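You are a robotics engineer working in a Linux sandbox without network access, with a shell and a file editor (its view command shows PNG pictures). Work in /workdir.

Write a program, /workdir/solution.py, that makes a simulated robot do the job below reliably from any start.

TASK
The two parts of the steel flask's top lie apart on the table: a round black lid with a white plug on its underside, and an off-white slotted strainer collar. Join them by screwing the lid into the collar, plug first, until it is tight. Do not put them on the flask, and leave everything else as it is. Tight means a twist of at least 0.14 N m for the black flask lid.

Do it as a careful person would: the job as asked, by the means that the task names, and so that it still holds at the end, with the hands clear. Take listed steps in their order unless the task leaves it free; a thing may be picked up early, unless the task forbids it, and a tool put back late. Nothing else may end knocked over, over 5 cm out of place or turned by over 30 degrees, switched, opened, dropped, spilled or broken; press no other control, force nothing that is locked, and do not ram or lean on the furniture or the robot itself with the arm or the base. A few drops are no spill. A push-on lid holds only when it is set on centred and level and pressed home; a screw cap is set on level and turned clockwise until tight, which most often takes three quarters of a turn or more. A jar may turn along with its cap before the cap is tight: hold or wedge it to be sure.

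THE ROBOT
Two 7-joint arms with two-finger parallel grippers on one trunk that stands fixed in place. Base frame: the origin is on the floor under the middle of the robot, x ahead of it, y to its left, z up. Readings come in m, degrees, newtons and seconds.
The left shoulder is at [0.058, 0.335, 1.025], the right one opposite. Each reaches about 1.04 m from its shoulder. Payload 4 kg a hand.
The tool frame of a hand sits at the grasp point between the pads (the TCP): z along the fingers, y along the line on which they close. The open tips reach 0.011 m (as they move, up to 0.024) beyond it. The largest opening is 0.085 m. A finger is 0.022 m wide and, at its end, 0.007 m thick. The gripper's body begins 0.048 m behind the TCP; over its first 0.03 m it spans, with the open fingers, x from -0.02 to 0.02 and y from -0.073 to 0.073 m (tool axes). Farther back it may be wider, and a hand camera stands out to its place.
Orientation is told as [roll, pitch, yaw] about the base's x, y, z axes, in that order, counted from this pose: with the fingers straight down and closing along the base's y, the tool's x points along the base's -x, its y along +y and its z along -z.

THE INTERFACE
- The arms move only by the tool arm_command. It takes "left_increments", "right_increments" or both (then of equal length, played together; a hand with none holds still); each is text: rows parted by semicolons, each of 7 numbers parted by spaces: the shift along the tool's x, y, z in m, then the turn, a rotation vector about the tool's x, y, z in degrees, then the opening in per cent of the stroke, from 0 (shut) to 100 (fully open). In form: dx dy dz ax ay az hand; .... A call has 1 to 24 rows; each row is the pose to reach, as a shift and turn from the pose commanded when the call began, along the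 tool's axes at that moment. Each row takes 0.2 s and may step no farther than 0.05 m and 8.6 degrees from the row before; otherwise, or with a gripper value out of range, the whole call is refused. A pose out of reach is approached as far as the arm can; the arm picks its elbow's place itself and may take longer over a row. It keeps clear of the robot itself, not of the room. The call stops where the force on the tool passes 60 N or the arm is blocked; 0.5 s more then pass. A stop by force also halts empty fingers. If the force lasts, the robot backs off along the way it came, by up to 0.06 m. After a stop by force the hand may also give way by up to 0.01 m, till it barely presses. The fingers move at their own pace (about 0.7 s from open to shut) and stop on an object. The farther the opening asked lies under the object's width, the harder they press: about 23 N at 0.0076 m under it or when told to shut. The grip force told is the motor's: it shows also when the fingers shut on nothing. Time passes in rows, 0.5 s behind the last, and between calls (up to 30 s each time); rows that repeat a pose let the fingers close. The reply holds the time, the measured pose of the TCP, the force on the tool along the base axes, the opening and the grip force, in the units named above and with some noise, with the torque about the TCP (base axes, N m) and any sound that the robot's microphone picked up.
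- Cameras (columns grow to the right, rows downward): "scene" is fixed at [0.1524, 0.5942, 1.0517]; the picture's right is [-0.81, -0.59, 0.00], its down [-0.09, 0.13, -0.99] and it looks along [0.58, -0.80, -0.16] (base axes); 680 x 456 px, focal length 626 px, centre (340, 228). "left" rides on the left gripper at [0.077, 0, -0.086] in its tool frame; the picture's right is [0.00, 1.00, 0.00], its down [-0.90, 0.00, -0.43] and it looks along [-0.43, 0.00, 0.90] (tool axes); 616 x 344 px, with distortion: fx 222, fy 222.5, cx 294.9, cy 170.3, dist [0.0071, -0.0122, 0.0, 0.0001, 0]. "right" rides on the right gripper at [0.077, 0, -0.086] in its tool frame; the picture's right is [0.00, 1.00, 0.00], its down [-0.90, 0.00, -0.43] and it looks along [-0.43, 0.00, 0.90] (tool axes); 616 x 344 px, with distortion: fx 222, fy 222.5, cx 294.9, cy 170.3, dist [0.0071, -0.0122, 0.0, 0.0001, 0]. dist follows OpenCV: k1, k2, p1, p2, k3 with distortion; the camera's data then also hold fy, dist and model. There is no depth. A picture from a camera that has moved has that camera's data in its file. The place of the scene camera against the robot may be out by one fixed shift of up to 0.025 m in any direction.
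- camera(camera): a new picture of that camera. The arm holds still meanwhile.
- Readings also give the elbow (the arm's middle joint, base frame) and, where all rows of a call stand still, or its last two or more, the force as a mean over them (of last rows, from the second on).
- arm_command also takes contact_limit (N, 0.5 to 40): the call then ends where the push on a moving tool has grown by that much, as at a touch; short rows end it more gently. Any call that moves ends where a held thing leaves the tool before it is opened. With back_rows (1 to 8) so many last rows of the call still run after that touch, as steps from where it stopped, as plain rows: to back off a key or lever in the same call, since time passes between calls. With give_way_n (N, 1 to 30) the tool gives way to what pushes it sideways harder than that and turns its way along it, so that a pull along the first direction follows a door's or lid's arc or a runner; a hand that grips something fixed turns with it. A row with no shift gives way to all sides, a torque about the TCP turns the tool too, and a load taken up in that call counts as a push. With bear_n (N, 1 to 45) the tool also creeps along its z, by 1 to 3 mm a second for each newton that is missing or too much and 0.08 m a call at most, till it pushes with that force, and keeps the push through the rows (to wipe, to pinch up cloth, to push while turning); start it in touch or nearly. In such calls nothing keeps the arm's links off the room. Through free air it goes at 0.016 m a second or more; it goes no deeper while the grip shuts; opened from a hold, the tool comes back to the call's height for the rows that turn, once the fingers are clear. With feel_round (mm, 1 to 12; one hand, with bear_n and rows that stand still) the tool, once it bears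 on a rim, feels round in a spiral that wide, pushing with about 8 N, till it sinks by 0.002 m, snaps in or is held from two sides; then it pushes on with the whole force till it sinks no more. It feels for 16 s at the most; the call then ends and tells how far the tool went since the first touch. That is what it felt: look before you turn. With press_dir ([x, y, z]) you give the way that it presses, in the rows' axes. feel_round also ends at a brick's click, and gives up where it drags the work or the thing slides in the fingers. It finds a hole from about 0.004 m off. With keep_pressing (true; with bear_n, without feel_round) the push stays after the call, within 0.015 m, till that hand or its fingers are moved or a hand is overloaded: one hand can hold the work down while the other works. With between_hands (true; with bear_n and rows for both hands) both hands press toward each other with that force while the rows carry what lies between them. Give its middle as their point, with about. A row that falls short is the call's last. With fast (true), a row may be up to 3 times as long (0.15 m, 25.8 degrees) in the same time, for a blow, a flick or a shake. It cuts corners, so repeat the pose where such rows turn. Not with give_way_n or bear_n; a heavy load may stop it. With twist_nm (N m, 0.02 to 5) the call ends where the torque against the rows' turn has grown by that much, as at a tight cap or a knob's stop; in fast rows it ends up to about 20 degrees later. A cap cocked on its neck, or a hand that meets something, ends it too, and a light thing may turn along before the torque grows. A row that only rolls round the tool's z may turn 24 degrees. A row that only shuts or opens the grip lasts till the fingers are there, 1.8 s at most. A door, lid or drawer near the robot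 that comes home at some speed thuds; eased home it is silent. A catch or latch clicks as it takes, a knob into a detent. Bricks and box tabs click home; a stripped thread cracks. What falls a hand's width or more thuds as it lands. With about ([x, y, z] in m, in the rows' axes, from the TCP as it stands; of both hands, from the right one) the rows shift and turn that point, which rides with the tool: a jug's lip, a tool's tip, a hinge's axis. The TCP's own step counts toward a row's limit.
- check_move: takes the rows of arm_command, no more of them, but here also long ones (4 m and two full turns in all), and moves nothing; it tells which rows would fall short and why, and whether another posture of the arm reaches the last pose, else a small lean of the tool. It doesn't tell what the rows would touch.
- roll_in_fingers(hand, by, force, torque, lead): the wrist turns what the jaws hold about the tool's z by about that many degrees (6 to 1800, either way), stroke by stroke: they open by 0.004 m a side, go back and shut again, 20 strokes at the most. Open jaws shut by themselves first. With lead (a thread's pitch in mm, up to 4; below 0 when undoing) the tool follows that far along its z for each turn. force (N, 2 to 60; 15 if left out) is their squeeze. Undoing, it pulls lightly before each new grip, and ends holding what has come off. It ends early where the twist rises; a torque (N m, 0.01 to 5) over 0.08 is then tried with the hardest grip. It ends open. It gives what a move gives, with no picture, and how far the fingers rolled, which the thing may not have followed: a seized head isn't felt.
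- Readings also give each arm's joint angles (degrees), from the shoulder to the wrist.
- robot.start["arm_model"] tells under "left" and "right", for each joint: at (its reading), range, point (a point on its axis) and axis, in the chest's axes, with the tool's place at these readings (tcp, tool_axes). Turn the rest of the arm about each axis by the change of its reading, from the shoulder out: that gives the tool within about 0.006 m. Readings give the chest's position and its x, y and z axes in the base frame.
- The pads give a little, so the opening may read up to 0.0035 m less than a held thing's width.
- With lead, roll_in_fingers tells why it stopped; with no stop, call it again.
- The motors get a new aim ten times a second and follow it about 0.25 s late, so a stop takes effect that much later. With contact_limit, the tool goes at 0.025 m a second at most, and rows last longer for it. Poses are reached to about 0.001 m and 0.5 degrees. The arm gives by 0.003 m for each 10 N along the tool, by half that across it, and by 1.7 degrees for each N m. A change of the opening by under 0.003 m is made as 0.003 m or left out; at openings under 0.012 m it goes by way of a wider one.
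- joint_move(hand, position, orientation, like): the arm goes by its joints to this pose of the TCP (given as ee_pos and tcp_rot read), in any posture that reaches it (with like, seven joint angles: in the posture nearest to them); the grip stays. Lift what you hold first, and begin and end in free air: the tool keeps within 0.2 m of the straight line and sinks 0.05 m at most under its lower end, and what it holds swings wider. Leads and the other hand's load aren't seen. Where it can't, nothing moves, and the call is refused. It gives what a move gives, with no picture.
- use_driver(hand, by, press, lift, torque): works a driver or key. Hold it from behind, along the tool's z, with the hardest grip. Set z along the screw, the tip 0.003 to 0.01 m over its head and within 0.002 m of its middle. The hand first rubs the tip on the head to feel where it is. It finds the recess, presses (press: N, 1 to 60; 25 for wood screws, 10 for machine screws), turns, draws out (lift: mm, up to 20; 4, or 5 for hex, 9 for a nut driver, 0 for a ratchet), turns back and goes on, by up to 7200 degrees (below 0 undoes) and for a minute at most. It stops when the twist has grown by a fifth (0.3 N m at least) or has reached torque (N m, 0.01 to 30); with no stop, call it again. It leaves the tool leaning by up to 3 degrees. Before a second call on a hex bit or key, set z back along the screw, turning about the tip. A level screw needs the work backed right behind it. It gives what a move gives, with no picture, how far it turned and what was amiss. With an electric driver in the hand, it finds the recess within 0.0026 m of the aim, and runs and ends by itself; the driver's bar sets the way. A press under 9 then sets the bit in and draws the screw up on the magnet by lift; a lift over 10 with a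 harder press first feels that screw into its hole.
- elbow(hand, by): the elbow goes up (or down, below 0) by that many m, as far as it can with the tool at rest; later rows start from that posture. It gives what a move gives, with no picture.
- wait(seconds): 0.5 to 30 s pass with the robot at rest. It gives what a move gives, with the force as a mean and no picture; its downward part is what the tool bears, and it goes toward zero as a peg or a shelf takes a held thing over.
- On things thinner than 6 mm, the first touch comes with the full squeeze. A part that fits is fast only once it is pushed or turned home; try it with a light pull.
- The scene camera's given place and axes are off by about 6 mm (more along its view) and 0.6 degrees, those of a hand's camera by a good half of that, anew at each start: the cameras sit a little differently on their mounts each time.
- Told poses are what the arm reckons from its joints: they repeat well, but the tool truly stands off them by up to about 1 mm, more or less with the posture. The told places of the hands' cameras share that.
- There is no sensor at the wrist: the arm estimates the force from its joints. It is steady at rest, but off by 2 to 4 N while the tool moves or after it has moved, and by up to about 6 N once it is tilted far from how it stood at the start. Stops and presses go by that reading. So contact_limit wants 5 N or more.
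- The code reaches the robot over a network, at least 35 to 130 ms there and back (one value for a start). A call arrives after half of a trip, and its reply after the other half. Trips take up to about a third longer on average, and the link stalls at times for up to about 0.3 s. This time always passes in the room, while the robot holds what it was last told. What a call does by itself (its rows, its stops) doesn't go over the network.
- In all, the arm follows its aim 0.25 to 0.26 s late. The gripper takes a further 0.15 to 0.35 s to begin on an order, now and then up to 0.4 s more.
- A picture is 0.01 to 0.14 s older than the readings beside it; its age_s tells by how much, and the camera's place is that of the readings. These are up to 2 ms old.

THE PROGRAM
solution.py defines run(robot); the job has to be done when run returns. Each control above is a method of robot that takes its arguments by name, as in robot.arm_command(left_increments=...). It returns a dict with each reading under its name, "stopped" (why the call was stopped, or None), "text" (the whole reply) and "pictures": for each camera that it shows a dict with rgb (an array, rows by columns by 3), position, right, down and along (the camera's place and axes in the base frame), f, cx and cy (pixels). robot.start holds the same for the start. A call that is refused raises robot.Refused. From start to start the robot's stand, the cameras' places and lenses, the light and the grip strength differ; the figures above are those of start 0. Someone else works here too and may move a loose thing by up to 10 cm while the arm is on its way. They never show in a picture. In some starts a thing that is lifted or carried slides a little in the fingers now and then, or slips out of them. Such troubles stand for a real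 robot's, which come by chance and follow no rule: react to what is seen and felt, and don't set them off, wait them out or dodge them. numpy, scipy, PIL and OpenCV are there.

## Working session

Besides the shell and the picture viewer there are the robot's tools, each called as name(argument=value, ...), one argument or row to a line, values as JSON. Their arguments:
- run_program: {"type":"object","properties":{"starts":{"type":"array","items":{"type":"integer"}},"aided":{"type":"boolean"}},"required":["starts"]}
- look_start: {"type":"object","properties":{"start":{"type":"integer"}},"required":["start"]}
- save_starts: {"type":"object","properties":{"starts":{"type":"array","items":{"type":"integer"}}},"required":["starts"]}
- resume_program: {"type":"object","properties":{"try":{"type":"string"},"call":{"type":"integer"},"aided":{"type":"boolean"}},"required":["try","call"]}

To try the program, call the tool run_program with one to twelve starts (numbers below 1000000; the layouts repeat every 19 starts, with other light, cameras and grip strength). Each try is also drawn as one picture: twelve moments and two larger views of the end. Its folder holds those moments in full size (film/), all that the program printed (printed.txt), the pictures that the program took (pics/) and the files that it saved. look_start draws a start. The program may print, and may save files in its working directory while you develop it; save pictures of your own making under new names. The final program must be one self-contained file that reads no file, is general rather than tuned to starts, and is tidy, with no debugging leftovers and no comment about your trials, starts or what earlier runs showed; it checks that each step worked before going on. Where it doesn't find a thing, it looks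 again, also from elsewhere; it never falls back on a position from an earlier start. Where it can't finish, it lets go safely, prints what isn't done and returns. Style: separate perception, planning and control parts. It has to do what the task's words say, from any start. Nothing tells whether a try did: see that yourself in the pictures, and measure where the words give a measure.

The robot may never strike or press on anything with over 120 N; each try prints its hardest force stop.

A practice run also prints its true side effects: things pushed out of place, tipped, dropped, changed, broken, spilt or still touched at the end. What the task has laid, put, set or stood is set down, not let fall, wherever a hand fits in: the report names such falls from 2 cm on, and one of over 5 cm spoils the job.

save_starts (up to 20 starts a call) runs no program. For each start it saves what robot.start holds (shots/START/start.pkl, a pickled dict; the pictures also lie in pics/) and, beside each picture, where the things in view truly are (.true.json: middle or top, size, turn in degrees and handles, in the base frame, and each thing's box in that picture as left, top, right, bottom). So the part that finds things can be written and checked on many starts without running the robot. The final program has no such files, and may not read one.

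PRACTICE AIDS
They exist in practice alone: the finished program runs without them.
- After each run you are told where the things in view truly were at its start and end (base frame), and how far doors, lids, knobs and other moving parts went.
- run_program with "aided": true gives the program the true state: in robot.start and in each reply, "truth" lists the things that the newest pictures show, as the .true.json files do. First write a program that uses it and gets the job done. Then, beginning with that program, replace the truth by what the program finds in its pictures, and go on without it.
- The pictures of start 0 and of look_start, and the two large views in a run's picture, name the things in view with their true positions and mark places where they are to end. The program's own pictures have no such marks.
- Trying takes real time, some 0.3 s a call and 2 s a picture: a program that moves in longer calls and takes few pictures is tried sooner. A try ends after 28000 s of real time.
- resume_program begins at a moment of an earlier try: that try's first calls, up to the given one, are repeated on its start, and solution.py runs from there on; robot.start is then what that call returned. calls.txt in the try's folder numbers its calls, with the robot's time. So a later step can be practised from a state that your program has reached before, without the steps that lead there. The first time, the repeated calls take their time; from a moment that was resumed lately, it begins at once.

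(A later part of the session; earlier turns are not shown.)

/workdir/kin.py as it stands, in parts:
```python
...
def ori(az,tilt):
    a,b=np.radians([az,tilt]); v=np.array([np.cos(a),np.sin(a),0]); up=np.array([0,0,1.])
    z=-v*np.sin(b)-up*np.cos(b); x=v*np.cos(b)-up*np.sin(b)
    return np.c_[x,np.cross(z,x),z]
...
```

View /workdir/pics/crop.jpg

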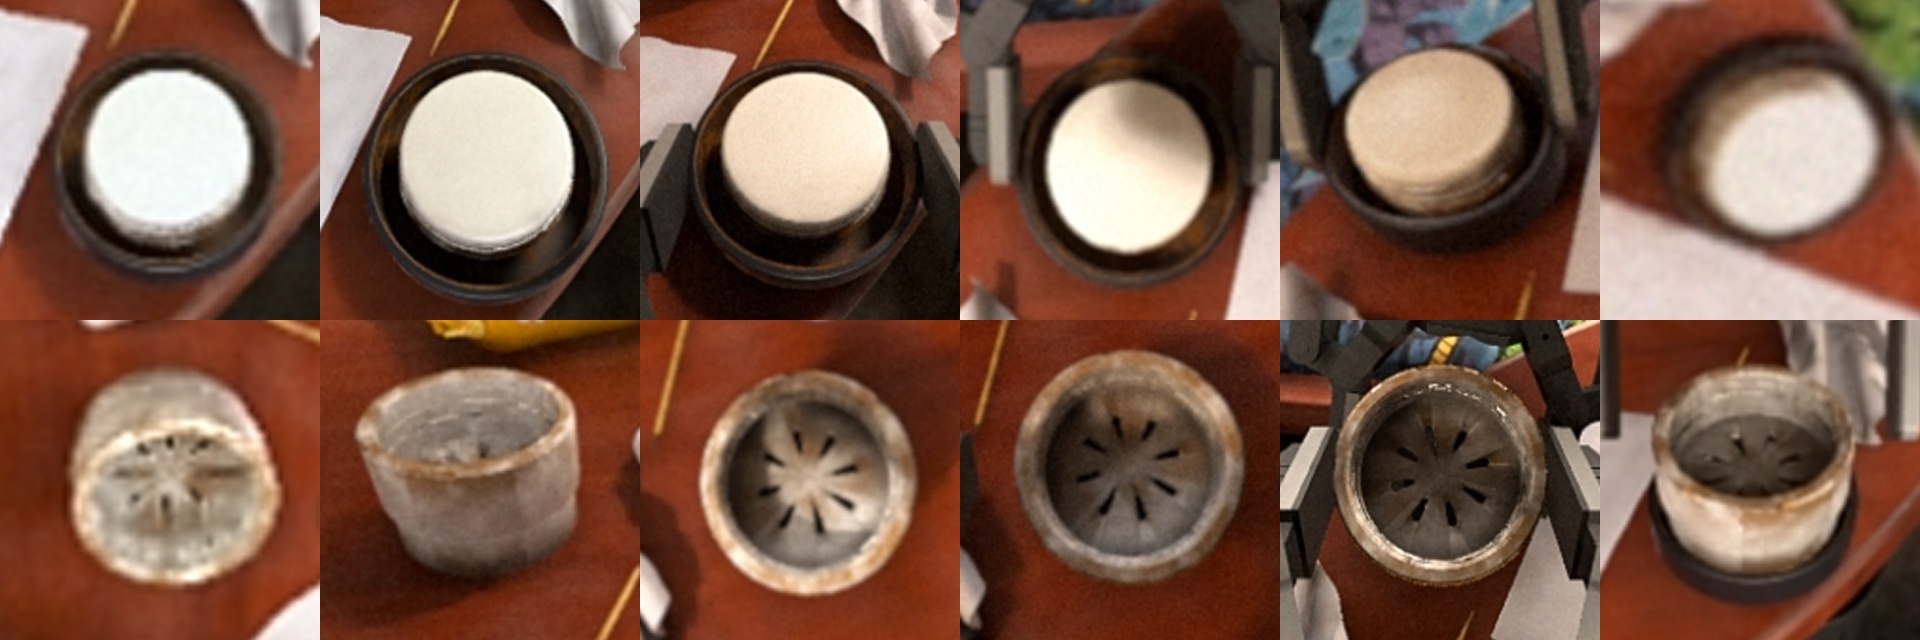

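```bash
cd /workdir && mkdir -p src && cat > src/a_head.py <<'EOF'
"""Screws the flask's black lid and its strainer collar together.

The left hand holds the lid, which lies plug up, by its skirt. The right hand
sets the collar over the plug and turns it clockwise, stroke by stroke, until
the left hand feels the thread's stop.
"""
from dataclasses import dataclass

import cv2
import numpy as np
from scipy.optimize import least_squares
from scipy.spatial.transform import Rotation

UP = np.array([0.0, 0.0, 1.0])

# The two parts (m); heights count from the face that they stand on.
LID_RADIUS, SKIRT_HEIGHT = 0.0365, 0.017
PLUG_RADIUS, PLUG_HEIGHT = 0.0255, 0.025
COLLAR_RADIUS, COLLAR_HEIGHT = 0.032, 0.037
COLLAR_BORE, COLLAR_FOOT_RADIUS, COLLAR_WAIST = 0.0265, 0.029, 0.016
SLOT_COUNT, SLOT_CIRCLE, SLOT_DEPTH = 8, 0.0135, 0.018
SEAT_HEIGHT = 0.014
THREAD_PITCH = 0.004


class Trouble(Exception):
    """A step did not work."""


def heading(degrees):
    """The level unit vector that points along an azimuth."""
    return np.array([np.cos(np.radians(degrees)), np.sin(np.radians(degrees)), 0.0])


def compass(count):
    """Level unit vectors, evenly spread round the circle."""
    return np.array([heading(360 * i / count) for i in range(count)])


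EOF
cat > src/b_perc.py <<'EOF'
# ---------------------------------------------------------------- perception

class View:
    """A hand camera's picture and the place that it was taken from."""

    def __init__(self, hand, picture, shift=np.zeros(3), turn=np.zeros(3)):
        self.hand, self.picture = hand, picture
        told = np.column_stack([picture["right"], picture["down"], picture["along"]])
        self.origin = np.array(picture["position"]) + told @ shift
        self.axes = told @ Rotation.from_rotvec(turn).as_matrix()
        self.rgb = np.asarray(picture["rgb"], np.float32)

    def pixel_size(self, point):
        """How much of the world a pixel covers at a point."""
        return float((point - self.origin) @ self.axes[:, 2]) / self.picture["f"]

    def sample(self, image, points):
        """The image's values where a 2-D array of points shows; NaN outside."""
        local = (points - self.origin) @ self.axes
        depth = np.maximum(local[..., 2], 1e-6)
        x, y = np.clip(local[..., 0] / depth, -2, 2), np.clip(local[..., 1] / depth, -2, 2)
        k1, k2, p1, p2, k3 = self.picture.get("dist", np.zeros(5))
        r2 = x * x + y * y
        gain = 1 + r2 * (k1 + r2 * (k2 + r2 * k3))
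        u = x * gain + 2 * p1 * x * y + p2 * (r2 + 2 * x * x)
        v = y * gain + 2 * p2 * x * y + p1 * (r2 + 2 * y * y)
        u = self.picture["cx"] + self.picture["f"] * u
        v = self.picture["cy"] + self.picture.get("fy", self.picture["f"]) * v
        u[r2 > 3.0] = -10
        return cv2.remap(image, u.astype(np.float32), v.astype(np.float32), cv2.INTER_LINEAR,
                         borderMode=cv2.BORDER_CONSTANT, borderValue=(np.nan,) * 4)


def level_grid(middle, height, reach, step):
    """A square of points on a level plane."""
    ticks = np.arange(-round(reach / step), round(reach / step) + 1) * step
    x, y = np.meshgrid(middle[0] + ticks, middle[1] + ticks)
    return np.dstack([x, y, np.full_like(x, height)])


def shifted(image, offset):
    """The image's values a fixed offset (columns, rows) away from each pixel."""
    matrix = np.array([[1, 0, offset[0]], [0, 1, offset[1]]], np.float32)
    return cv2.warpAffine(image, matrix, image.shape[::-1], borderMode=cv2.BORDER_REPLICATE,
                          flags=cv2.INTER_LINEAR | cv2.WARP_INVERSE_MAP)


def ring_response(image, step, radius, width, order):
    """At each pixel, one angular harmonic of the image on a ring round it."""
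    half = int((radius + 2 * width) / step)
    y, x = np.mgrid[-half:half + 1, -half:half + 1] * step
    weight = np.exp(-0.5 * ((np.hypot(x, y) - radius) / width) ** 2)
    kernel = weight / weight.sum() * np.exp(-1j * order * np.arctan2(y, x))

    def correlate(plane):
        plane = np.ascontiguousarray(plane, np.float32)
        return cv2.filter2D(plane, -1, kernel.real) + 1j * cv2.filter2D(plane, -1, kernel.imag)

    if np.iscomplexobj(image):
        return correlate(image.real) + 1j * correlate(image.imag)
    return correlate(image)


def best_cell(score, grid):
    """The highest score and the grid point that has it."""
    row, column = np.unravel_index(np.argmax(score), score.shape)
    return float(score[row, column]), grid[row, column].copy()


def spot_plug(view, middle, height, reach):
    """The likeliest place of a white disc within a black ring on a level plane."""
    step = 0.002
    grid = level_grid(middle, height, reach + LID_RADIUS + 0.02, step)
    top = view.sample(view.rgb, grid)
    white = np.log(np.nan_to_num(top.min(axis=2), nan=0.0) + 12)
    light = np.log(np.nan_to_num(top.max(axis=2), nan=255.0) + 12)
    edges, surrounds = [], []
    for way in compass(16)[:, :2] / step:
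        disc = np.minimum(shifted(white, way * 0.85 * PLUG_RADIUS), shifted(white, way * 0.4 * PLUG_RADIUS))
        ring = np.min([shifted(light, way * PLUG_RADIUS * k) for k in (1.15, 1.3, 1.45)], axis=0)
        edges.append(disc - ring)
        surrounds.append(shifted(light, way * 1.35 * LID_RADIUS) - ring)
    score = np.sort(edges, axis=0)[1:8].mean(axis=0)
    score[np.sort(surrounds, axis=0)[-4] < 0.3] = 0
    score[np.linalg.norm(grid[..., :2] - middle[:2], axis=2) > reach] = 0
    return best_cell(score, grid)


def slot_pattern(view, grid, step):
    """How much the picture looks like the collar's star of slots round each grid point."""
    light = np.log(np.nan_to_num(view.sample(view.rgb.mean(axis=2), grid), nan=100.0) + 12)
    detail = cv2.GaussianBlur(light, (0, 0), 0.0008 / step) - cv2.GaussianBlur(light, (0, 0), 0.0025 / step)
    power = ring_response(detail ** 2, step, SLOT_CIRCLE, 0.003, 0).real
    return np.abs(ring_response(detail, step, SLOT_CIRCLE, 0.003, SLOT_COUNT)) / np.sqrt(power + 2e-4)


def spot_rim(view, middle, height, reach):
    """The likeliest place of a round rim with a star of slots under it on a level plane."""
    step = 0.001
    grid = level_grid(middle, height, reach + COLLAR_RADIUS + 0.01, step)
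    tone = np.log(np.nan_to_num(view.sample(view.rgb[..., 1], grid), nan=100.0) + 12)
    along_y, along_x = np.gradient(cv2.GaussianBlur(tone, (0, 0), 1.0))
    slope = along_x + 1j * along_y
    lines = slope ** 2 / (np.abs(slope) ** 2 + 0.03 ** 2)
    roundness = ring_response(lines, step, (COLLAR_RADIUS + COLLAR_BORE) / 2, 0.003, 2).real
    slots = cv2.dilate(slot_pattern(view, grid - SLOT_DEPTH * UP, step), np.ones((5, 5), np.uint8))
    score = np.maximum(roundness, 0) * slots
    score[np.linalg.norm(grid[..., :2] - middle[:2], axis=2) > reach] = 0
    return best_cell(score, grid)


def fit_outline(view, tone, top, rings, signed):
    """Fits the outline of an upright round body to the edges of a picture.

    The body is a stack of rings (radius, depth under its top). Gives the middle
    of its top, and the share of the outline that lies on an edge.
    """
    ways = compass(90)
    top = np.array(top, float)
    for window in (0.0035, 0.0025, 0.0015):
        pixel = view.pixel_size(top)
        circles = np.array([top - depth * UP + radius * ways for radius, depth in rings])
        circles = view.origin + (circles - view.origin) * (
            (top[2] - view.origin[2]) / (circles[..., 2:] - view.origin[2]))
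        outline = circles[np.argmax((circles * ways).sum(axis=2), axis=0), np.arange(len(ways))]
        offsets = np.linspace(-1, 1, 41) * max(window, 1.5 * pixel)
        points = outline[:, None] + offsets[None, :, None] * ways[:, None]
        drop = view.sample(tone, points - 0.7 * pixel * ways[:, None]) \
            - view.sample(tone, points + 0.7 * pixel * ways[:, None])
        drop = np.nan_to_num(drop if signed else np.abs(drop))
        peak = drop.max(axis=1)
        crest = np.maximum(drop - 0.7 * peak[:, None], 0) + 1e-9
        found = (crest * offsets).sum(axis=1) / crest.sum(axis=1)
        trust = np.clip(peak / max(np.median(peak), 1e-3), 0, 1) * (peak > 0.04)
        model = np.column_stack([ways[:, :2], np.ones(len(ways))])
        slack = max(0.5 * pixel, 0.0004)
        weight = trust
        for _ in range(8):
            change = np.linalg.lstsq(model * weight[:, None], found * weight, rcond=None)[0]
            miss = found - model @ change
            weight = trust / np.sqrt(1 + (miss / slack) ** 4)
        top[:2] += change[:2]
        top = view.origin + (top - view.origin) * rings[0][0] / (rings[0][0] + change[2])
    return top, float(np.mean((np.abs(miss) < 1.5 * slack) & (trust > 0.3)))


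def fit_plug(view, top):
    tone = view.rgb.min(axis=2)
    brightest = np.nanmax(view.sample(tone, top + 0.6 * PLUG_RADIUS * compass(12)[None]), initial=1.0)
    return fit_outline(view, tone / brightest, top, [(PLUG_RADIUS, 0.0)], True)


def fit_rim(view, top):
    rings = [(COLLAR_RADIUS, 0.0), (COLLAR_RADIUS, COLLAR_HEIGHT - COLLAR_WAIST),
             (COLLAR_FOOT_RADIUS, COLLAR_HEIGHT)]
    return fit_outline(view, np.sqrt(view.rgb[..., 1] / 255), top, rings, False)


EOF
cat > t_perc.py <<'EOF'
import sys,glob,pickle,json,time
exec(open('src/a_head.py').read()+open('src/b_perc.py').read())
np.set_printoptions(precision=1,suppress=True,linewidth=200)
def shots(run):
    for f in sorted(glob.glob(f'runs/{run}/shot*.pkl')):
        s=pickle.load(open(f,'rb'))
        if s['cam']!='scene': yield f.split('/')[-1][4:-4],s
if __name__=='__main__':
  for run in sys.argv[1:]:
    for n,s in shots(run):
        v=View(s['cam'],s['pic']); out=f"{n:12s}{s['cam'][0]} "
        for part,spot,fit,h in (('black',spot_plug,fit_plug,.0125),('collar',spot_rim,fit_rim,.0185)):
            if part not in s['truth']: continue
            t=np.array(s['truth'][part][0])+[0,0,h]; d=t-v.origin
            sc,p=spot(v,np.array([.7,0,0]),t[2],0.3)
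            q,share=fit(v,p)
            e=(q-t)*1000
            out+=f"| {part[0]} ang{np.degrees(np.arctan2(np.hypot(*d[:2]),-d[2])):3.0f} d{np.linalg.norm(d):.2f} sc{sc:.2f} sh{share:.2f} "+(f"{e[0]:5.1f}{e[1]:5.1f}{e[2]:5.1f} " if np.linalg.norm(p-t)<.012 else '     WRONG      ')
        print(out)
EOF
time python3 t_perc.py 011_start7 013_start23; python3 - <<'EOF'
import pickle
for i in range(0,19,3):
    s=pickle.load(open(f'shots/{i}/start.pkl','rb'))
    print([(round(p['f']),round(p['cx']),round(p['cy']),list(p['dist']),p['rgb'].shape) for p in (s['pictures']['left'],s['pictures']['right'])])
EOF
```

```text
01_survey   r | b ang 42 d0.45 sc0.79 sh0.92      WRONG      | c ang 39 d0.41 sc0.20 sh1.00  -0.0 -3.5 -3.5 
02_survey   r | b ang 31 d0.43 sc1.18 sh0.91  -3.4  7.3-13.0 | c ang 24 d0.39 sc0.27 sh1.00  -5.9  1.3 -0.2 
03_lid      l | b ang 24 d0.33 sc1.18 sh0.90   3.4 12.1 19.3 | c ang 43 d0.39 sc0.18 sh1.00   4.3  5.8  8.6 
04_lid      l | b ang 17 d0.18 sc1.40 sh0.94   3.2  6.7  6.9 | c ang 50 d0.25 sc0.13 sh0.99   4.3  5.4  7.0 
05_lid      l | b ang 22 d0.14 sc1.37 sh0.83   3.2  6.9  6.8 | c ang 57 d0.22 sc0.10 sh0.99   4.3  5.6  6.8 
06_lidheld  l | b ang 30 d0.11 sc1.18 sh0.93   3.0  4.6  3.0 | c ang 65 d0.21 sc0.08 sh0.90   4.0  5.9  7.3 
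07_lid      r | b ang 11 d0.26 sc1.42 sh0.83  -4.4 -0.4  1.3 | c ang 20 d0.26 sc0.13 sh0.59  -3.3  1.7 -1.8 
08_lid      r | b ang  4 d0.18 sc1.32 sh0.99  -4.1  0.8 -4.6 | c ang 36 d0.21 sc0.07 sh0.26      WRONG      
09_collar   r | b ang 40 d0.23 sc1.23 sh0.83  -5.6  5.0 -5.8 | c ang  5 d0.17 sc0.31 sh0.94  -3.2  1.4 -0.8 
10_collar   r | b ang 40 d0.23 sc1.25 sh0.91  -6.1  5.9 -6.5 | c ang  5 d0.17 sc0.31 sh0.91  -3.4  1.4 -0.6 
11_collar   r | b ang 48 d0.20 sc1.05 sh0.78  -5.5  5.1 -4.3 | c ang  6 d0.12 sc0.30 sh0.89  -3.1  2.2 -1.9 
12_held     r | b ang 48 d0.20 sc1.04 sh0.76  -5.7  5.7 -4.8 | c ang  7 d0.12 sc0.31 sh0.78  -3.2  2.0 -2.9 
13_over     r | b ang  5 d0.17 sc0.07 sh0.16      WRONG      | c ang  7 d0.12 sc0.29 sh0.66  -3.8 -0.3 -1.9 
14_set      r | b ang  6 d0.15 sc0.11 sh0.19      WRONG      | c ang  7 d0.12 sc0.30 sh0.60  -3.2 -0.5 -1.8 
16_two      r | b ang  7 d0.15 sc0.04 sh0.20      WRONG      | c ang  9 d0.12 sc0.29 sh0.66  -3.1  1.8 -1.1 
17_two      l | b ang 28 d0.11 sc0.12 sh0.17      WRONG      | c ang 34 d0.09 sc0.21 sh0.61   4.6  5.7  3.8 
18_asm      r | b ang  5 d0.20 sc0.03 sh0.09      WRONG      | c ang  5 d0.17 sc0.28 sh0.86  -4.2  1.2 -0.4 
19_asm      l 
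01_survey   r | b ang 42 d0.45 sc0.71 sh0.93  -0.3  1.0 -2.5 | c ang 39 d0.41 sc0.18 sh0.99  -1.7  0.8  0.4 
02_lid      l | b ang 24 d0.33 sc1.11 sh0.83  -0.8 -0.5  3.0 | c ang 42 d0.39 sc0.15 sh0.98   0.5  0.4  4.3 
03_lid      l | b ang 15 d0.21 sc1.24 sh0.88  -1.7 -0.7  1.0 | c ang 45 d0.27 sc0.22 sh0.98  -0.5 -0.7  2.6 
04_lid      l | b ang 21 d0.15 sc1.22 sh0.87  -1.5 -2.0 -3.0 | c ang 55 d0.23 sc0.12 sh0.89  -0.1  0.1  1.1 
05_lidheld  l | b ang 28 d0.12 sc1.18 sh0.96  -1.9 -2.9 -2.7 | c ang 64 d0.21 sc0.13 sh0.80  -0.4 -0.2  2.2 
06_lid      r | b ang 10 d0.28 sc1.29 sh0.98   1.0 -2.1  1.2 | c ang 21 d0.29 sc0.21 sh0.71   1.8  0.6  0.1 
07_lid      r | b ang  4 d0.18 sc1.31 sh0.92   2.3 -1.1 -5.0 | c ang 36 d0.21 sc0.08 sh0.20      WRONG      
08_collar   r | b ang 40 d0.23 sc1.08 sh0.91   1.0  1.9 -6.2 | c ang  5 d0.17 sc0.29 sh0.94   2.4 -0.3 -1.1 
09_collar   r | b ang 48 d0.20 sc0.98 sh0.82   1.0  2.8 -6.0 | c ang  6 d0.12 sc0.30 sh0.96   2.8 -0.4 -3.1 
10_held     r | b ang 48 d0.20 sc1.00 sh0.80   0.6  3.0 -6.4 | c ang  7 d0.12 sc0.30 sh0.82   2.4 -0.2 -4.7 
11_over     r | b ang  5 d0.17 sc0.05 sh0.28      WRONG      | c ang  7 d0.12 sc0.26 sh0.73   2.5 -0.5 -2.8 
12_set      r | b ang  6 d0.15 sc0.13 sh0.11      WRONG      | c ang  7 d0.12 sc0.27 sh0.72   1.9 -0.2 -2.5 
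13_set      r | b ang  5 d0.15 sc0.13 sh0.32      WRONG      | c ang  7 d0.12 sc0.25 sh0.62   3.0 -1.3 -3.1 
14_set      r | b ang  6 d0.15 sc0.17 sh0.30      WRONG      | c ang  7 d0.12 sc0.26 sh0.58   2.4  0.4 -4.8 
15_set      r | b ang  5 d0.14 sc0.12 sh0.12      WRONG      | c ang  6 d0.12 sc0.27 sh0.67   2.4  0.1 -2.6 
16_asm      l | b ang 39 d0.23 sc0.18 sh0.36      WRONG      | c ang 43 d0.21 sc0.11 sh0.37      WRONG      
17_asm      r | b ang  5 d0.15 sc0.02 sh0.27      WRONG      | c ang  6 d0.12 sc0.30 sh0.73   2.0 -0.9 -2.4 
18_back     r | b ang  5 d0.14 sc0.00 sh0.00      WRONG      | c ang  6 d0.12 sc0.27 sh0.76   1.9  0.3 -3.5 
19_back     r | b ang  5 d0.15 sc0.16 sh0.44      WRONG      | c ang  6 d0.12 sc0.32 sh0.72   2.4 -0.1 -4.4 
20_end      r 
[(222, 295, 170, [np.float64(0.0071), np.float64(-0.0122), np.float64(0.0), np.float64(0.0001), np.float64(0.0)], (344, 616, 3)), (222, 295, 170, [np.float64(0.0071), np.float64(-0.0122), np.float64(0.0), np.float64(0.0001), np.float64(0.0)], (344, 616, 3))]
[(222, 295, 170, [np.float64(0.0071), np.float64(-0.0122), np.float64(0.0), np.float64(0.0001), np.float64(0.0)], (344, 616, 3)), (222, 295, 170, [np.float64(0.0071), np.float64(-0.0122), np.float64(0.0), np.float64(0.0001), np.float64(0.0)], (344, 616, 3))]
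[(222, 295, 170, [np.float64(0.0071), np.float64(-0.0122), np.float64(0.0), np.float64(0.0001), np.float64(0.0)], (344, 616, 3)), (222, 295, 170, [np.float64(0.0071), np.float64(-0.0122), np.float64(0.0), np.float64(0.0001), np.float64(0.0)], (344, 616, 3))]
[(222, 295, 170, [np.float64(0.0071), np.float64(-0.0122), np.float64(0.0), np.float64(0.0001), np.float64(0.0)], (344, 616, 3)), (222, 295, 170, [np.float64(0.0071), np.float64(-0.0122), np.float64(0.0), np.float64(0.0001), np.float64(0.0)], (344, 616, 3))]
[(222, 295, 170, [np.float64(0.0071), np.float64(-0.0122), np.float64(0.0), np.float64(0.0001), np.float64(0.0)], (344, 616, 3)), (222, 295, 170, [np.float64(0.0071), np.float64(-0.0122), np.float64(0.0), np.float64(0.0001), np.float64(0.0)], (344, 616, 3))]
[(222, 295, 170, [np.float64(0.0071), np.float64(-0.0122), np.float64(0.0), np.float64(0.0001), np.float64(0.0)], (344, 616, 3)), (222, 295, 170, [np.float64(0.0071), np.float64(-0.0122), np.float64(0.0), np.float64(0.0001), np.float64(0.0)], (344, 616, 3))]
[(222, 295, 170, [np.float64(0.0071), np.float64(-0.0122), np.float64(0.0), np.float64(0.0001), np.float64(0.0)], (344, 616, 3)), (222, 295, 170, [np.float64(0.0071), np.float64(-0.0122), np.float64(0.0), np.float64(0.0001), np.float64(0.0)], (344, 616, 3))]
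real	0m15.561s
user	0m13.225s
sys	0m2.230s
```

```bash
cd /workdir
cat > t_star.py <<'EOF'
from t_perc import *
# star offset relative to rim, and false-positive levels
rows=[]
for run in ['011_start7','013_start21','013_start22','013_start23','013_start24','013_start25']:
    out=[]
    for n,s in shots(run):
        if 'collar' not in s['truth'] or s['cam']!='right': continue
        v=View(s['cam'],s['pic']); t=np.array(s['truth']['collar'][0])+[0,0,.0185]
        sc,p=spot_rim(v,t,t[2],0.015)
        if sc<0.17: continue
        q,share=fit_rim(v,p); g=level_grid(q,q[2]-SLOT_DEPTH,0.03,0.0004)
        m=slot_pattern(v,g,0.0004); m[np.linalg.norm(g[...,:2]-q[:2],axis=2)>.008]=0
        w=np.maximum(m-0.8*m.max(),0); c=(g*w[...,None]).sum((0,1))/w.sum(); d=q-v.origin
        rows.append((*(d[:2]/-d[2]),*((c-q)[:2]*1000),s['truth']['collar'][2]))
        out.append(f"{n[:2]}:{(c-q)[0]*1000:.1f},{(c-q)[1]*1000:.1f}({m.max():.2f})")
    print(run,' '.join(out))
r=np.array(rows); k=np.abs(r[:,4]+90)<1; r=r[k]
A=np.zeros((2*len(r),3)); A[0::2,0]=1;A[1::2,1]=1;A[0::2,2]=r[:,0];A[1::2,2]=r[:,1]
x=np.linalg.lstsq(A,r[:,2:4].ravel(),rcond=None)[0]; print('offset, depth corr',x.round(2), np.std(A@x-r[:,2:4].ravel()))
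EOF
python3 t_star.py; cat > t_fp.py <<'EOF'
from t_perc import *
import multiprocessing as mp
def one(a):
    tag,cam,pic,truth=a; res=[]
    v=View(cam,pic); out=f'{tag} {cam[0]}'
    mid=v.origin+v.axes[:,2]*0.3
    for part,h,r in (('black',.0125,.045),('collar',.0185,.05)):
        t=np.array(truth[part])+[0,0,h]
        def search(v):
            if part=='black':
                c=[spot_plug(v,v.origin+v.axes[:,2]*d,v.origin[2]-d,1.2*d) for d in 0.18*1.1**np.arange(13)]
                sc,p=max(c,key=lambda x:x[0]); q,sh=fit_plug(v,p)
            else:
                sc,p=spot_rim(v,mid,t[2],0.4); q,sh=fit_rim(v,p)
            return sc,sh,q
        sc,sh,q=search(v); ok=np.linalg.norm(q-t)<.04
        d=t-v.origin; l=d@v.axes; u=(int(pic['cx']+222*l[0]/l[2]),int(pic['cy']+222*l[1]/l[2]))
        im=np.ascontiguousarray(pic['rgb']).copy(); cv2.circle(im,u,int(r*222/l[2]*1.2),(120,45,25),-1)
        f=search(View(cam,dict(pic,rgb=im)))
        out+=f" | {part[0]} {'ok' if ok else '--'} {sc:.2f} {sh:.2f} dz{(q-t)[2]*1000:4.0f} fp {f[0]:.2f} {f[1]:.2f}"
    return out
jobs=[]
for i in range(19):
    s=pickle.load(open(f'shots/{i}/start.pkl','rb')); th={}
    for c in ('scene','left','right'):
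        for t in json.load(open(f'shots/{i}/pics/000_{c}.true.json'))['things']:
            for n in('black','collar'):
                if n in t['name']: th[n]=t['centre']
    for c in('left','right'): jobs.append((i,c,s['pictures'][c],th))
cv2.setNumThreads(1)
with mp.Pool(8) as p:
    r=p.map(one,jobs)
    for a,b in zip(r[::2],r[1::2]): print(a,'  ',b)
EOF
nproc; time python3 t_fp.py 2>&1 | grep -v Warn
```

```text
011_start7 01:-0.3,-0.2(0.33) 02:-0.4,0.1(0.46) 09:-0.1,0.1(0.47) 10:-0.1,0.1(0.48) 11:-0.1,-0.5(0.48) 12:-0.0,-0.5(0.48) 13:0.1,0.3(0.48) 14:0.1,0.3(0.48) 16:-0.0,-0.3(0.49) 18:-0.2,0.0(0.47)
013_start21 01:-0.3,-0.3(0.37) 06:-0.3,0.3(0.46) 08:-0.2,-0.1(0.47) 09:-0.1,-0.5(0.47) 10:-0.1,-0.6(0.47) 11:0.3,0.0(0.47) 12:0.3,-0.1(0.47) 13:-0.0,0.1(0.50) 14:-0.1,0.1(0.50) 15:0.3,0.2(0.50) 17:0.0,-0.0(0.48) 18:0.2,-0.1(0.50) 19:-0.1,-0.5(0.50)
013_start22 01:-0.4,0.2(0.36) 06:-0.1,0.3(0.46) 08:-0.1,0.1(0.46) 09:-0.0,-0.4(0.46) 10:-0.1,-0.4(0.46) 11:-0.5,-0.6(0.46) 12:-0.4,-0.2(0.47) 13:-0.2,-0.6(0.49) 14:-0.9,-0.0(0.49) 15:-0.2,0.0(0.48) 17:0.0,-0.1(0.48) 18:-0.0,-0.4(0.49) 19:-0.2,0.5(0.42) 20:0.0,0.5(0.46)
013_start23 01:-0.5,-0.2(0.35) 06:-0.3,0.1(0.49) 08:-0.1,-0.1(0.48) 09:-0.1,-0.4(0.47) 10:-0.0,-0.5(0.48) 11:0.3,-0.1(0.47) 12:0.1,-0.2(0.48) 13:0.0,0.1(0.50) 14:-0.6,-0.5(0.51) 15:0.1,0.1(0.49) 17:0.0,0.1(0.50) 18:0.0,-0.2(0.50) 19:-0.0,-0.5(0.51)
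013_start24 01:-0.3,-0.1(0.32) 06:-0.3,0.0(0.46) 08:-0.3,-0.0(0.48) 09:-0.1,-0.5(0.47) 10:-0.0,-0.4(0.48) 11:0.1,-0.1(0.47) 12:0.2,-0.3(0.47) 13:0.1,-0.3(0.50) 14:-2.1,-2.5(0.52) 15:0.2,-0.7(0.49) 18:-1.3,-3.5(0.51) 19:-2.0,-2.1(0.51)
013_start25 01:-0.2,-0.2(0.38) 08:-0.0,0.2(0.46) 09:-0.0,-0.4(0.47) 10:-0.1,-0.5(0.47) 11:-0.1,-0.6(0.46) 12:-0.5,-0.2(0.48) 13:-0.2,-0.6(0.49) 14:-0.0,-0.0(0.50) 15:-0.2,-0.8(0.50) 17:-0.1,-0.4(0.49) 18:0.0,-0.5(0.48) 19:-0.3,-0.4(0.48)
offset, depth corr [-0.1 -0.1 -0.5] 0.17869221142261504
2
0 l | b ok 1.10 0.73 dz  12 fp 0.26 0.60 | c ok 0.15 0.96 dz   2 fp 0.07 0.44    0 r | b -- 0.67 0.62 dz-143 fp 0.19 0.57 | c ok 0.13 1.00 dz   3 fp 0.09 0.38
1 l | b -- 0.23 0.42 dz-185 fp 0.23 0.42 | c ok 0.11 0.68 dz -15 fp 0.09 0.21    1 r | b ok 0.65 0.67 dz  -2 fp 0.09 0.42 | c ok 0.15 0.76 dz  -5 fp 0.08 0.44
2 l | b ok 0.93 0.47 dz  17 fp 0.26 0.62 | c ok 0.17 0.89 dz   1 fp 0.11 0.69    2 r | b ok 0.63 0.93 dz -13 fp 0.08 0.41 | c -- 0.11 0.60 dz  15 fp 0.11 0.60
3 l | b ok 1.10 0.86 dz  -1 fp 0.32 0.57 | c ok 0.13 0.69 dz  -4 fp 0.08 0.59    3 r | b ok 0.56 0.93 dz  -7 fp 0.23 0.42 | c -- 0.11 0.32 dz -28 fp 0.11 0.32
4 l | b -- 0.66 0.63 dz  42 fp 0.20 0.64 | c -- 0.07 0.40 dz  -7 fp 0.07 0.40    4 r | b -- 0.10 0.51 dz-195 fp 0.10 0.51 | c ok 0.12 0.82 dz  -1 fp 0.09 0.53
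5 l | b ok 0.84 0.71 dz -21 fp 0.15 0.51 | c -- 0.07 0.42 dz -12 fp 0.07 0.42    5 r | b ok 0.63 0.94 dz  -5 fp 0.17 0.33 | c -- 0.10 0.58 dz  22 fp 0.10 0.58
6 l | b ok 0.99 0.92 dz  -7 fp 0.19 0.44 | c ok 0.18 1.00 dz  -9 fp 0.13 0.66    6 r | b -- 0.13 0.48 dz -31 fp 0.09 0.46 | c ok 0.15 0.82 dz   4 fp 0.12 0.21
7 l | b ok 0.88 0.73 dz  16 fp 0.15 0.50 | c -- 0.13 0.59 dz -18 fp 0.13 0.59    7 r | b ok 0.68 0.93 dz -13 fp 0.21 0.48 | c -- 0.13 0.58 dz   6 fp 0.13 0.58
8 l | b -- 0.16 0.52 dz-142 fp 0.16 0.52 | c ok 0.13 0.91 dz   3 fp 0.10 0.42    8 r | b ok 0.50 0.77 dz   4 fp 0.14 0.63 | c -- 0.10 0.58 dz  12 fp 0.10 0.58
9 l | b -- 0.75 0.56 dz  34 fp 0.29 0.58 | c ok 0.16 0.99 dz  -0 fp 0.08 0.31    9 r | b ok 0.75 0.97 dz  -1 fp 0.21 0.56 | c ok 0.17 0.81 dz   5 fp 0.12 0.47
10 l | b -- 0.23 0.51 dz-202 fp 0.23 0.51 | c -- 0.07 0.36 dz   8 fp 0.07 0.36    10 r | b ok 0.62 0.92 dz  -5 fp 0.16 0.57 | c -- 0.08 0.53 dz   5 fp 0.08 0.53
11 l | b ok 0.74 0.67 dz  29 fp 0.25 0.60 | c -- 0.09 0.26 dz -14 fp 0.09 0.26    11 r | b ok 0.40 0.92 dz  -7 fp 0.07 0.47 | c -- 0.11 0.54 dz  19 fp 0.11 0.54
12 l | b ok 0.83 0.79 dz  -0 fp 0.21 0.52 | c -- 0.10 0.48 dz -23 fp 0.10 0.48    12 r | b ok 0.64 0.91 dz  -1 fp 0.13 0.47 | c ok 0.08 0.59 dz  -2 fp 0.07 0.59
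13 l | b -- 0.26 0.43 dz -67 fp 0.17 0.50 | c ok 0.18 0.91 dz  -7 fp 0.09 0.40    13 r | b ok 0.46 0.90 dz  -6 fp 0.18 0.36 | c -- 0.10 0.61 dz -44 fp 0.10 0.61
14 l | b -- 0.61 0.50 dz -53 fp 0.24 0.59 | c -- 0.10 0.60 dz -15 fp 0.10 0.60    14 r | b ok 0.31 0.68 dz  11 fp 0.20 0.49 | c -- 0.09 0.60 dz   5 fp 0.09 0.60
15 l | b ok 1.05 0.78 dz  -3 fp 0.28 0.54 | c ok 0.18 0.93 dz  -5 fp 0.08 0.51    15 r | b ok 0.75 0.92 dz  -6 fp 0.29 0.36 | c -- 0.12 0.57 dz  23 fp 0.12 0.57
16 l | b ok 1.12 0.64 dz  -9 fp 0.40 0.39 | c ok 0.19 0.94 dz -11 fp 0.12 0.68    16 r | b ok 0.59 0.93 dz -14 fp 0.08 0.52 | c -- 0.14 0.36 dz   7 fp 0.14 0.36
17 l | b ok 0.73 0.71 dz  -3 fp 0.18 0.43 | c -- 0.10 0.52 dz -51 fp 0.10 0.52    17 r | b ok 0.43 0.61 dz  13 fp 0.06 0.51 | c ok 0.19 0.83 dz  -0 fp 0.09 0.53
18 l | b -- 0.21 0.47 dz-164 fp 0.21 0.47 | c ok 0.20 0.92 dz -16 fp 0.09 0.37    18 r | b ok 0.59 0.94 dz -11 fp 0.03 0.56 | c -- 0.14 0.39 dz  13 fp 0.14 0.39
real	1m53.254s
user	3m22.799s
sys	0m18.736s
```

```bash
cd /workdir && cat > t_draw.py <<'EOF'
from t_perc import *
def px(v,X):
    l=(np.array(X)-v.origin)@v.axes; p=v.picture
    return np.stack([p['cx']+p['f']*l[...,0]/l[...,2],p['cy']+p['fy']*l[...,1]/l[...,2]],-1),l[...,2]
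def crop(v,c,circles,size=320,R=0.055,text=''):
    (u,w),z=px(v,c); r=R*222/z; k=2*r/size
    im=cv2.warpAffine(np.ascontiguousarray(v.picture['rgb'][:,:,::-1]),np.array([[k,0,u-r],[0,k,w-r]]),(size,size),flags=cv2.WARP_INVERSE_MAP|cv2.INTER_CUBIC)
    for cc,rr in circles:
        for q in (px(v,cc+rr*compass(40))[0]-[u-r,w-r])/k: cv2.circle(im,tuple(int(a) for a in q),1,(0,255,0),-1)
    cv2.putText(im,text,(3,12),0,0.45,(255,255,0),1); return im
def sheet(ims,n=6):
    while len(ims)%n: ims.append(ims[0]*0)
    cv2.imwrite('pics/crop.jpg',np.vstack([np.hstack(ims[i:i+n]) for i in range(0,len(ims),n)]))
if __name__=='__main__':
    ims=[]
    for n,s in shots('013_start24'):
        if n[:2] in('13','14','15','17','18','19'):
            v=View(s['cam'],s['pic']); t=np.array(s['truth']['collar'][0])+[0,0,.0185]
            sc,p=spot_rim(v,t,t[2],0.015); q,sh=fit_rim(v,p); print(n,s['truth']['collar'],(p-t)*1000,(q-t)*1000,sc,sh)
            ims.append(crop(v,q,[(q,.032)],text=n))
    sheet(ims)
EOF
python3 t_draw.py; cat > t_cov.py <<'EOF'
import numpy as np
from kin import ori
np.set_printoptions(precision=1,suppress=True)
CA=np.array([[0,-.903,-.43],[1,0,0],[0,-.43,.903]]); CP=np.array([.077,0,-.086])
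lid=np.array([.694,.128,.765]); col=np.array([.736,-.002,.777])
def sk(d): return np.array([[0,-d[2],d[1]],[d[2],0,-d[0]],[-d[1],d[0],0]])
def run(views):
    I=np.diag(1/np.r_[[.004]*3,[.006]*3,[.004]*3,[.006]*3,[1]*5]**2)
    for h,p,R,parts in views:
        o=p+R@CP; A=R@CA
        for k in parts:
            t=(lid,col)[k]; d=t-o; n=np.linalg.norm(d); u=d/n; px=d@A[:,2]/222
            H=np.zeros((3,17)); H[:,6*h:6*h+3]=-A; H[:,6*h+3:6*h+6]=sk(d)@A; H[2,12]=1; H[0,13+2*k]=1; H[1,14+2*k]=1
            C=np.eye(3)*((.4*px)**2+.0006**2)+np.outer(u,u)*(n*np.hypot((.7,.3)[k]*px,.0003)/(.0255,.032)[k])**2
            I+=H.T@np.linalg.inv(C)@H
    return np.sqrt(np.diag(np.linalg.inv(I)))[12:]*1000
def vp(t,az,lean,d):
    R=ori(az+180,-lean); return t-d*(R@CA)[:,2]-R@CP,R
L=ori(265,-64); Rr=ori(75,-45)
A=[(0,np.array([.6,.3,1.03]),L,(0,1)),(1,np.array([.6,-.12,1.03]),Rr,(0,1)),(0,lid+[0,.01,.1],L,(0,1)),(0,lid+[0,.01,.035],L,(0,1))]
print('A',run(A))
for az,lean,d in[(85,15,.22),(85,0,.22),(130,15,.22),(160,15,.25),(160,30,.25),(175,0,.25)]:
    print(az,lean,d,run(A+[(0,*vp(lid,az,lean,d),(0,1))]),run(A+[(0,*vp(lid,az,lean,d),(0,))]))
S=[(0,np.array([.56,.12,1.05]),ori(180,5),(0,1)),(1,np.array([.56,-.1,1.05]),ori(180,5),(0,1))]
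print('start-like',run(A+S),run(A+S[:1]),run(A+S+[(0,*vp(lid,85,15,.22),(0,1))]))
EOF
python3 t_cov.py
```

```text
13_set ([0.693, 0.078, 0.772], 180, 174.0) [5. 5. 0.] [3.  3.5 3.1] 0.26945173740386963 0.6444444444444445
14_set ([0.693, 0.078, 0.77], 180, 54.0) [6. 5. 0.] [ 5.9  6.9 -4.4] 0.29894116520881653 0.5777777777777777
15_set ([0.693, 0.079, 0.769], 180, -70.0) [3. 5. 0.] [1.8 4.6 2.2] 0.3047090768814087 0.6777777777777778
A [3.5 3.2 3.2 3.2 3.1]
85 15 0.22 [1.1 3.1 1.7 3.1 1.6] [1.3 3.1 2.9 3.2 2.9]
85 0 0.22 [0.8 3.1 1.4 3.1 1.4] [0.9 3.1 2.8 3.2 2.9]
130 15 0.22 [2.2 2.3 1.1 2.3 1.3] [2.2 2.4 1.3 2.4 1.6]
160 15 0.25 [2.7 1.7 1.2 1.7 1.4] [2.7 1.7 1.2 1.7 1.6]
160 30 0.25 [3.  1.3 1.  1.4 1.3] [3.  1.3 1.1 1.4 1.5]
175 0 0.25 [2.5 1.7 1.4 1.7 1.7] [2.5 1.7 1.4 1.7 1.8]
start-like [0.9 0.8 0.8 0.7 0.6] [2.3 1.7 1.8 1.7 1.9] [0.6 0.7 0.6 0.7 0.6]Traceback (most recent call last):
  File "/workdir/t_draw.py", line 18, in <module>
    v=View(s['cam'],s['pic']); t=np.array(s['truth']['collar'][0])+[0,0,.0185]
                                          ~~~~~~~~~~^^^^^^^^^^
KeyError: 'collar'
```

View /workdir/pics/crop.jpg

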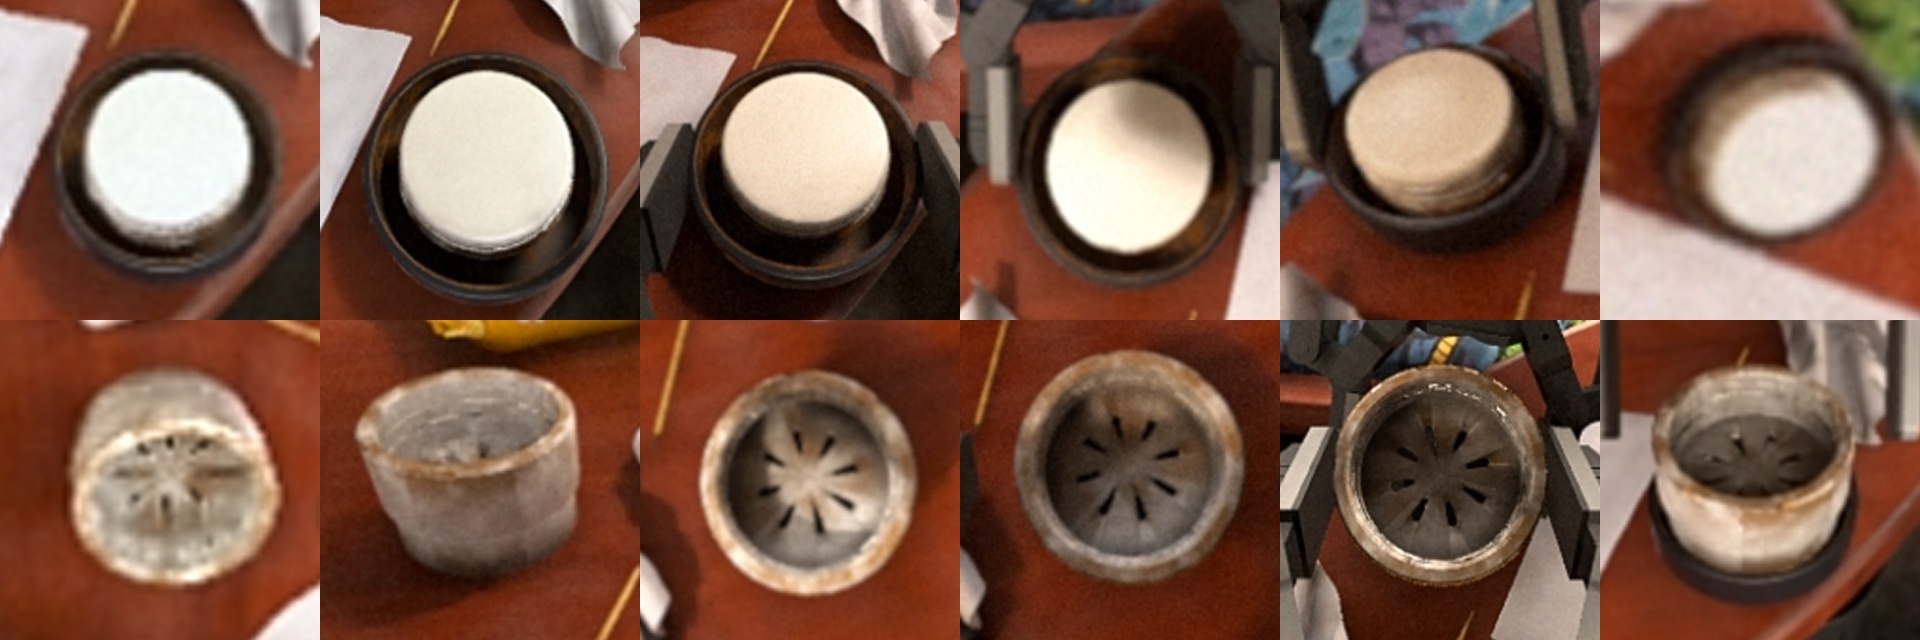

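```bash
cd /workdir && sed -i "s/t=np.array(s\['truth'\]\['collar'\]\[0\])+\[0,0,.0185\]/s['truth'].setdefault('collar',([.693,.078,.769],180,0)); t=np.array(s['truth']['collar'][0])+[0,0,.0185]/" t_draw.py && python3 t_draw.py
```

```text
13_set ([0.693, 0.078, 0.772], 180, 174.0) [5. 5. 0.] [3.  3.5 3.1] 0.26945173740386963 0.6444444444444445
14_set ([0.693, 0.078, 0.77], 180, 54.0) [6. 5. 0.] [ 5.9  6.9 -4.4] 0.29894116520881653 0.5777777777777777
15_set ([0.693, 0.079, 0.769], 180, -70.0) [3. 5. 0.] [1.8 4.6 2.2] 0.3047090768814087 0.6777777777777778
17_asm ([0.693, 0.078, 0.769], 180, 0) [5. 5. 0.] [3.  4.5 3.9] 0.2964676022529602 0.7111111111111111
18_back ([0.693, 0.08, 0.783], 180, -70.0) [5. 5. 0.] [ 4.1  8.  -6.5] 0.2707969546318054 0.4888888888888889
19_back ([0.737, -0.051, 0.782], 179, -79.0) [5. 6. 0.] [ 5.6  6.9 -4.3] 0.2955772280693054 0.6333333333333333
```

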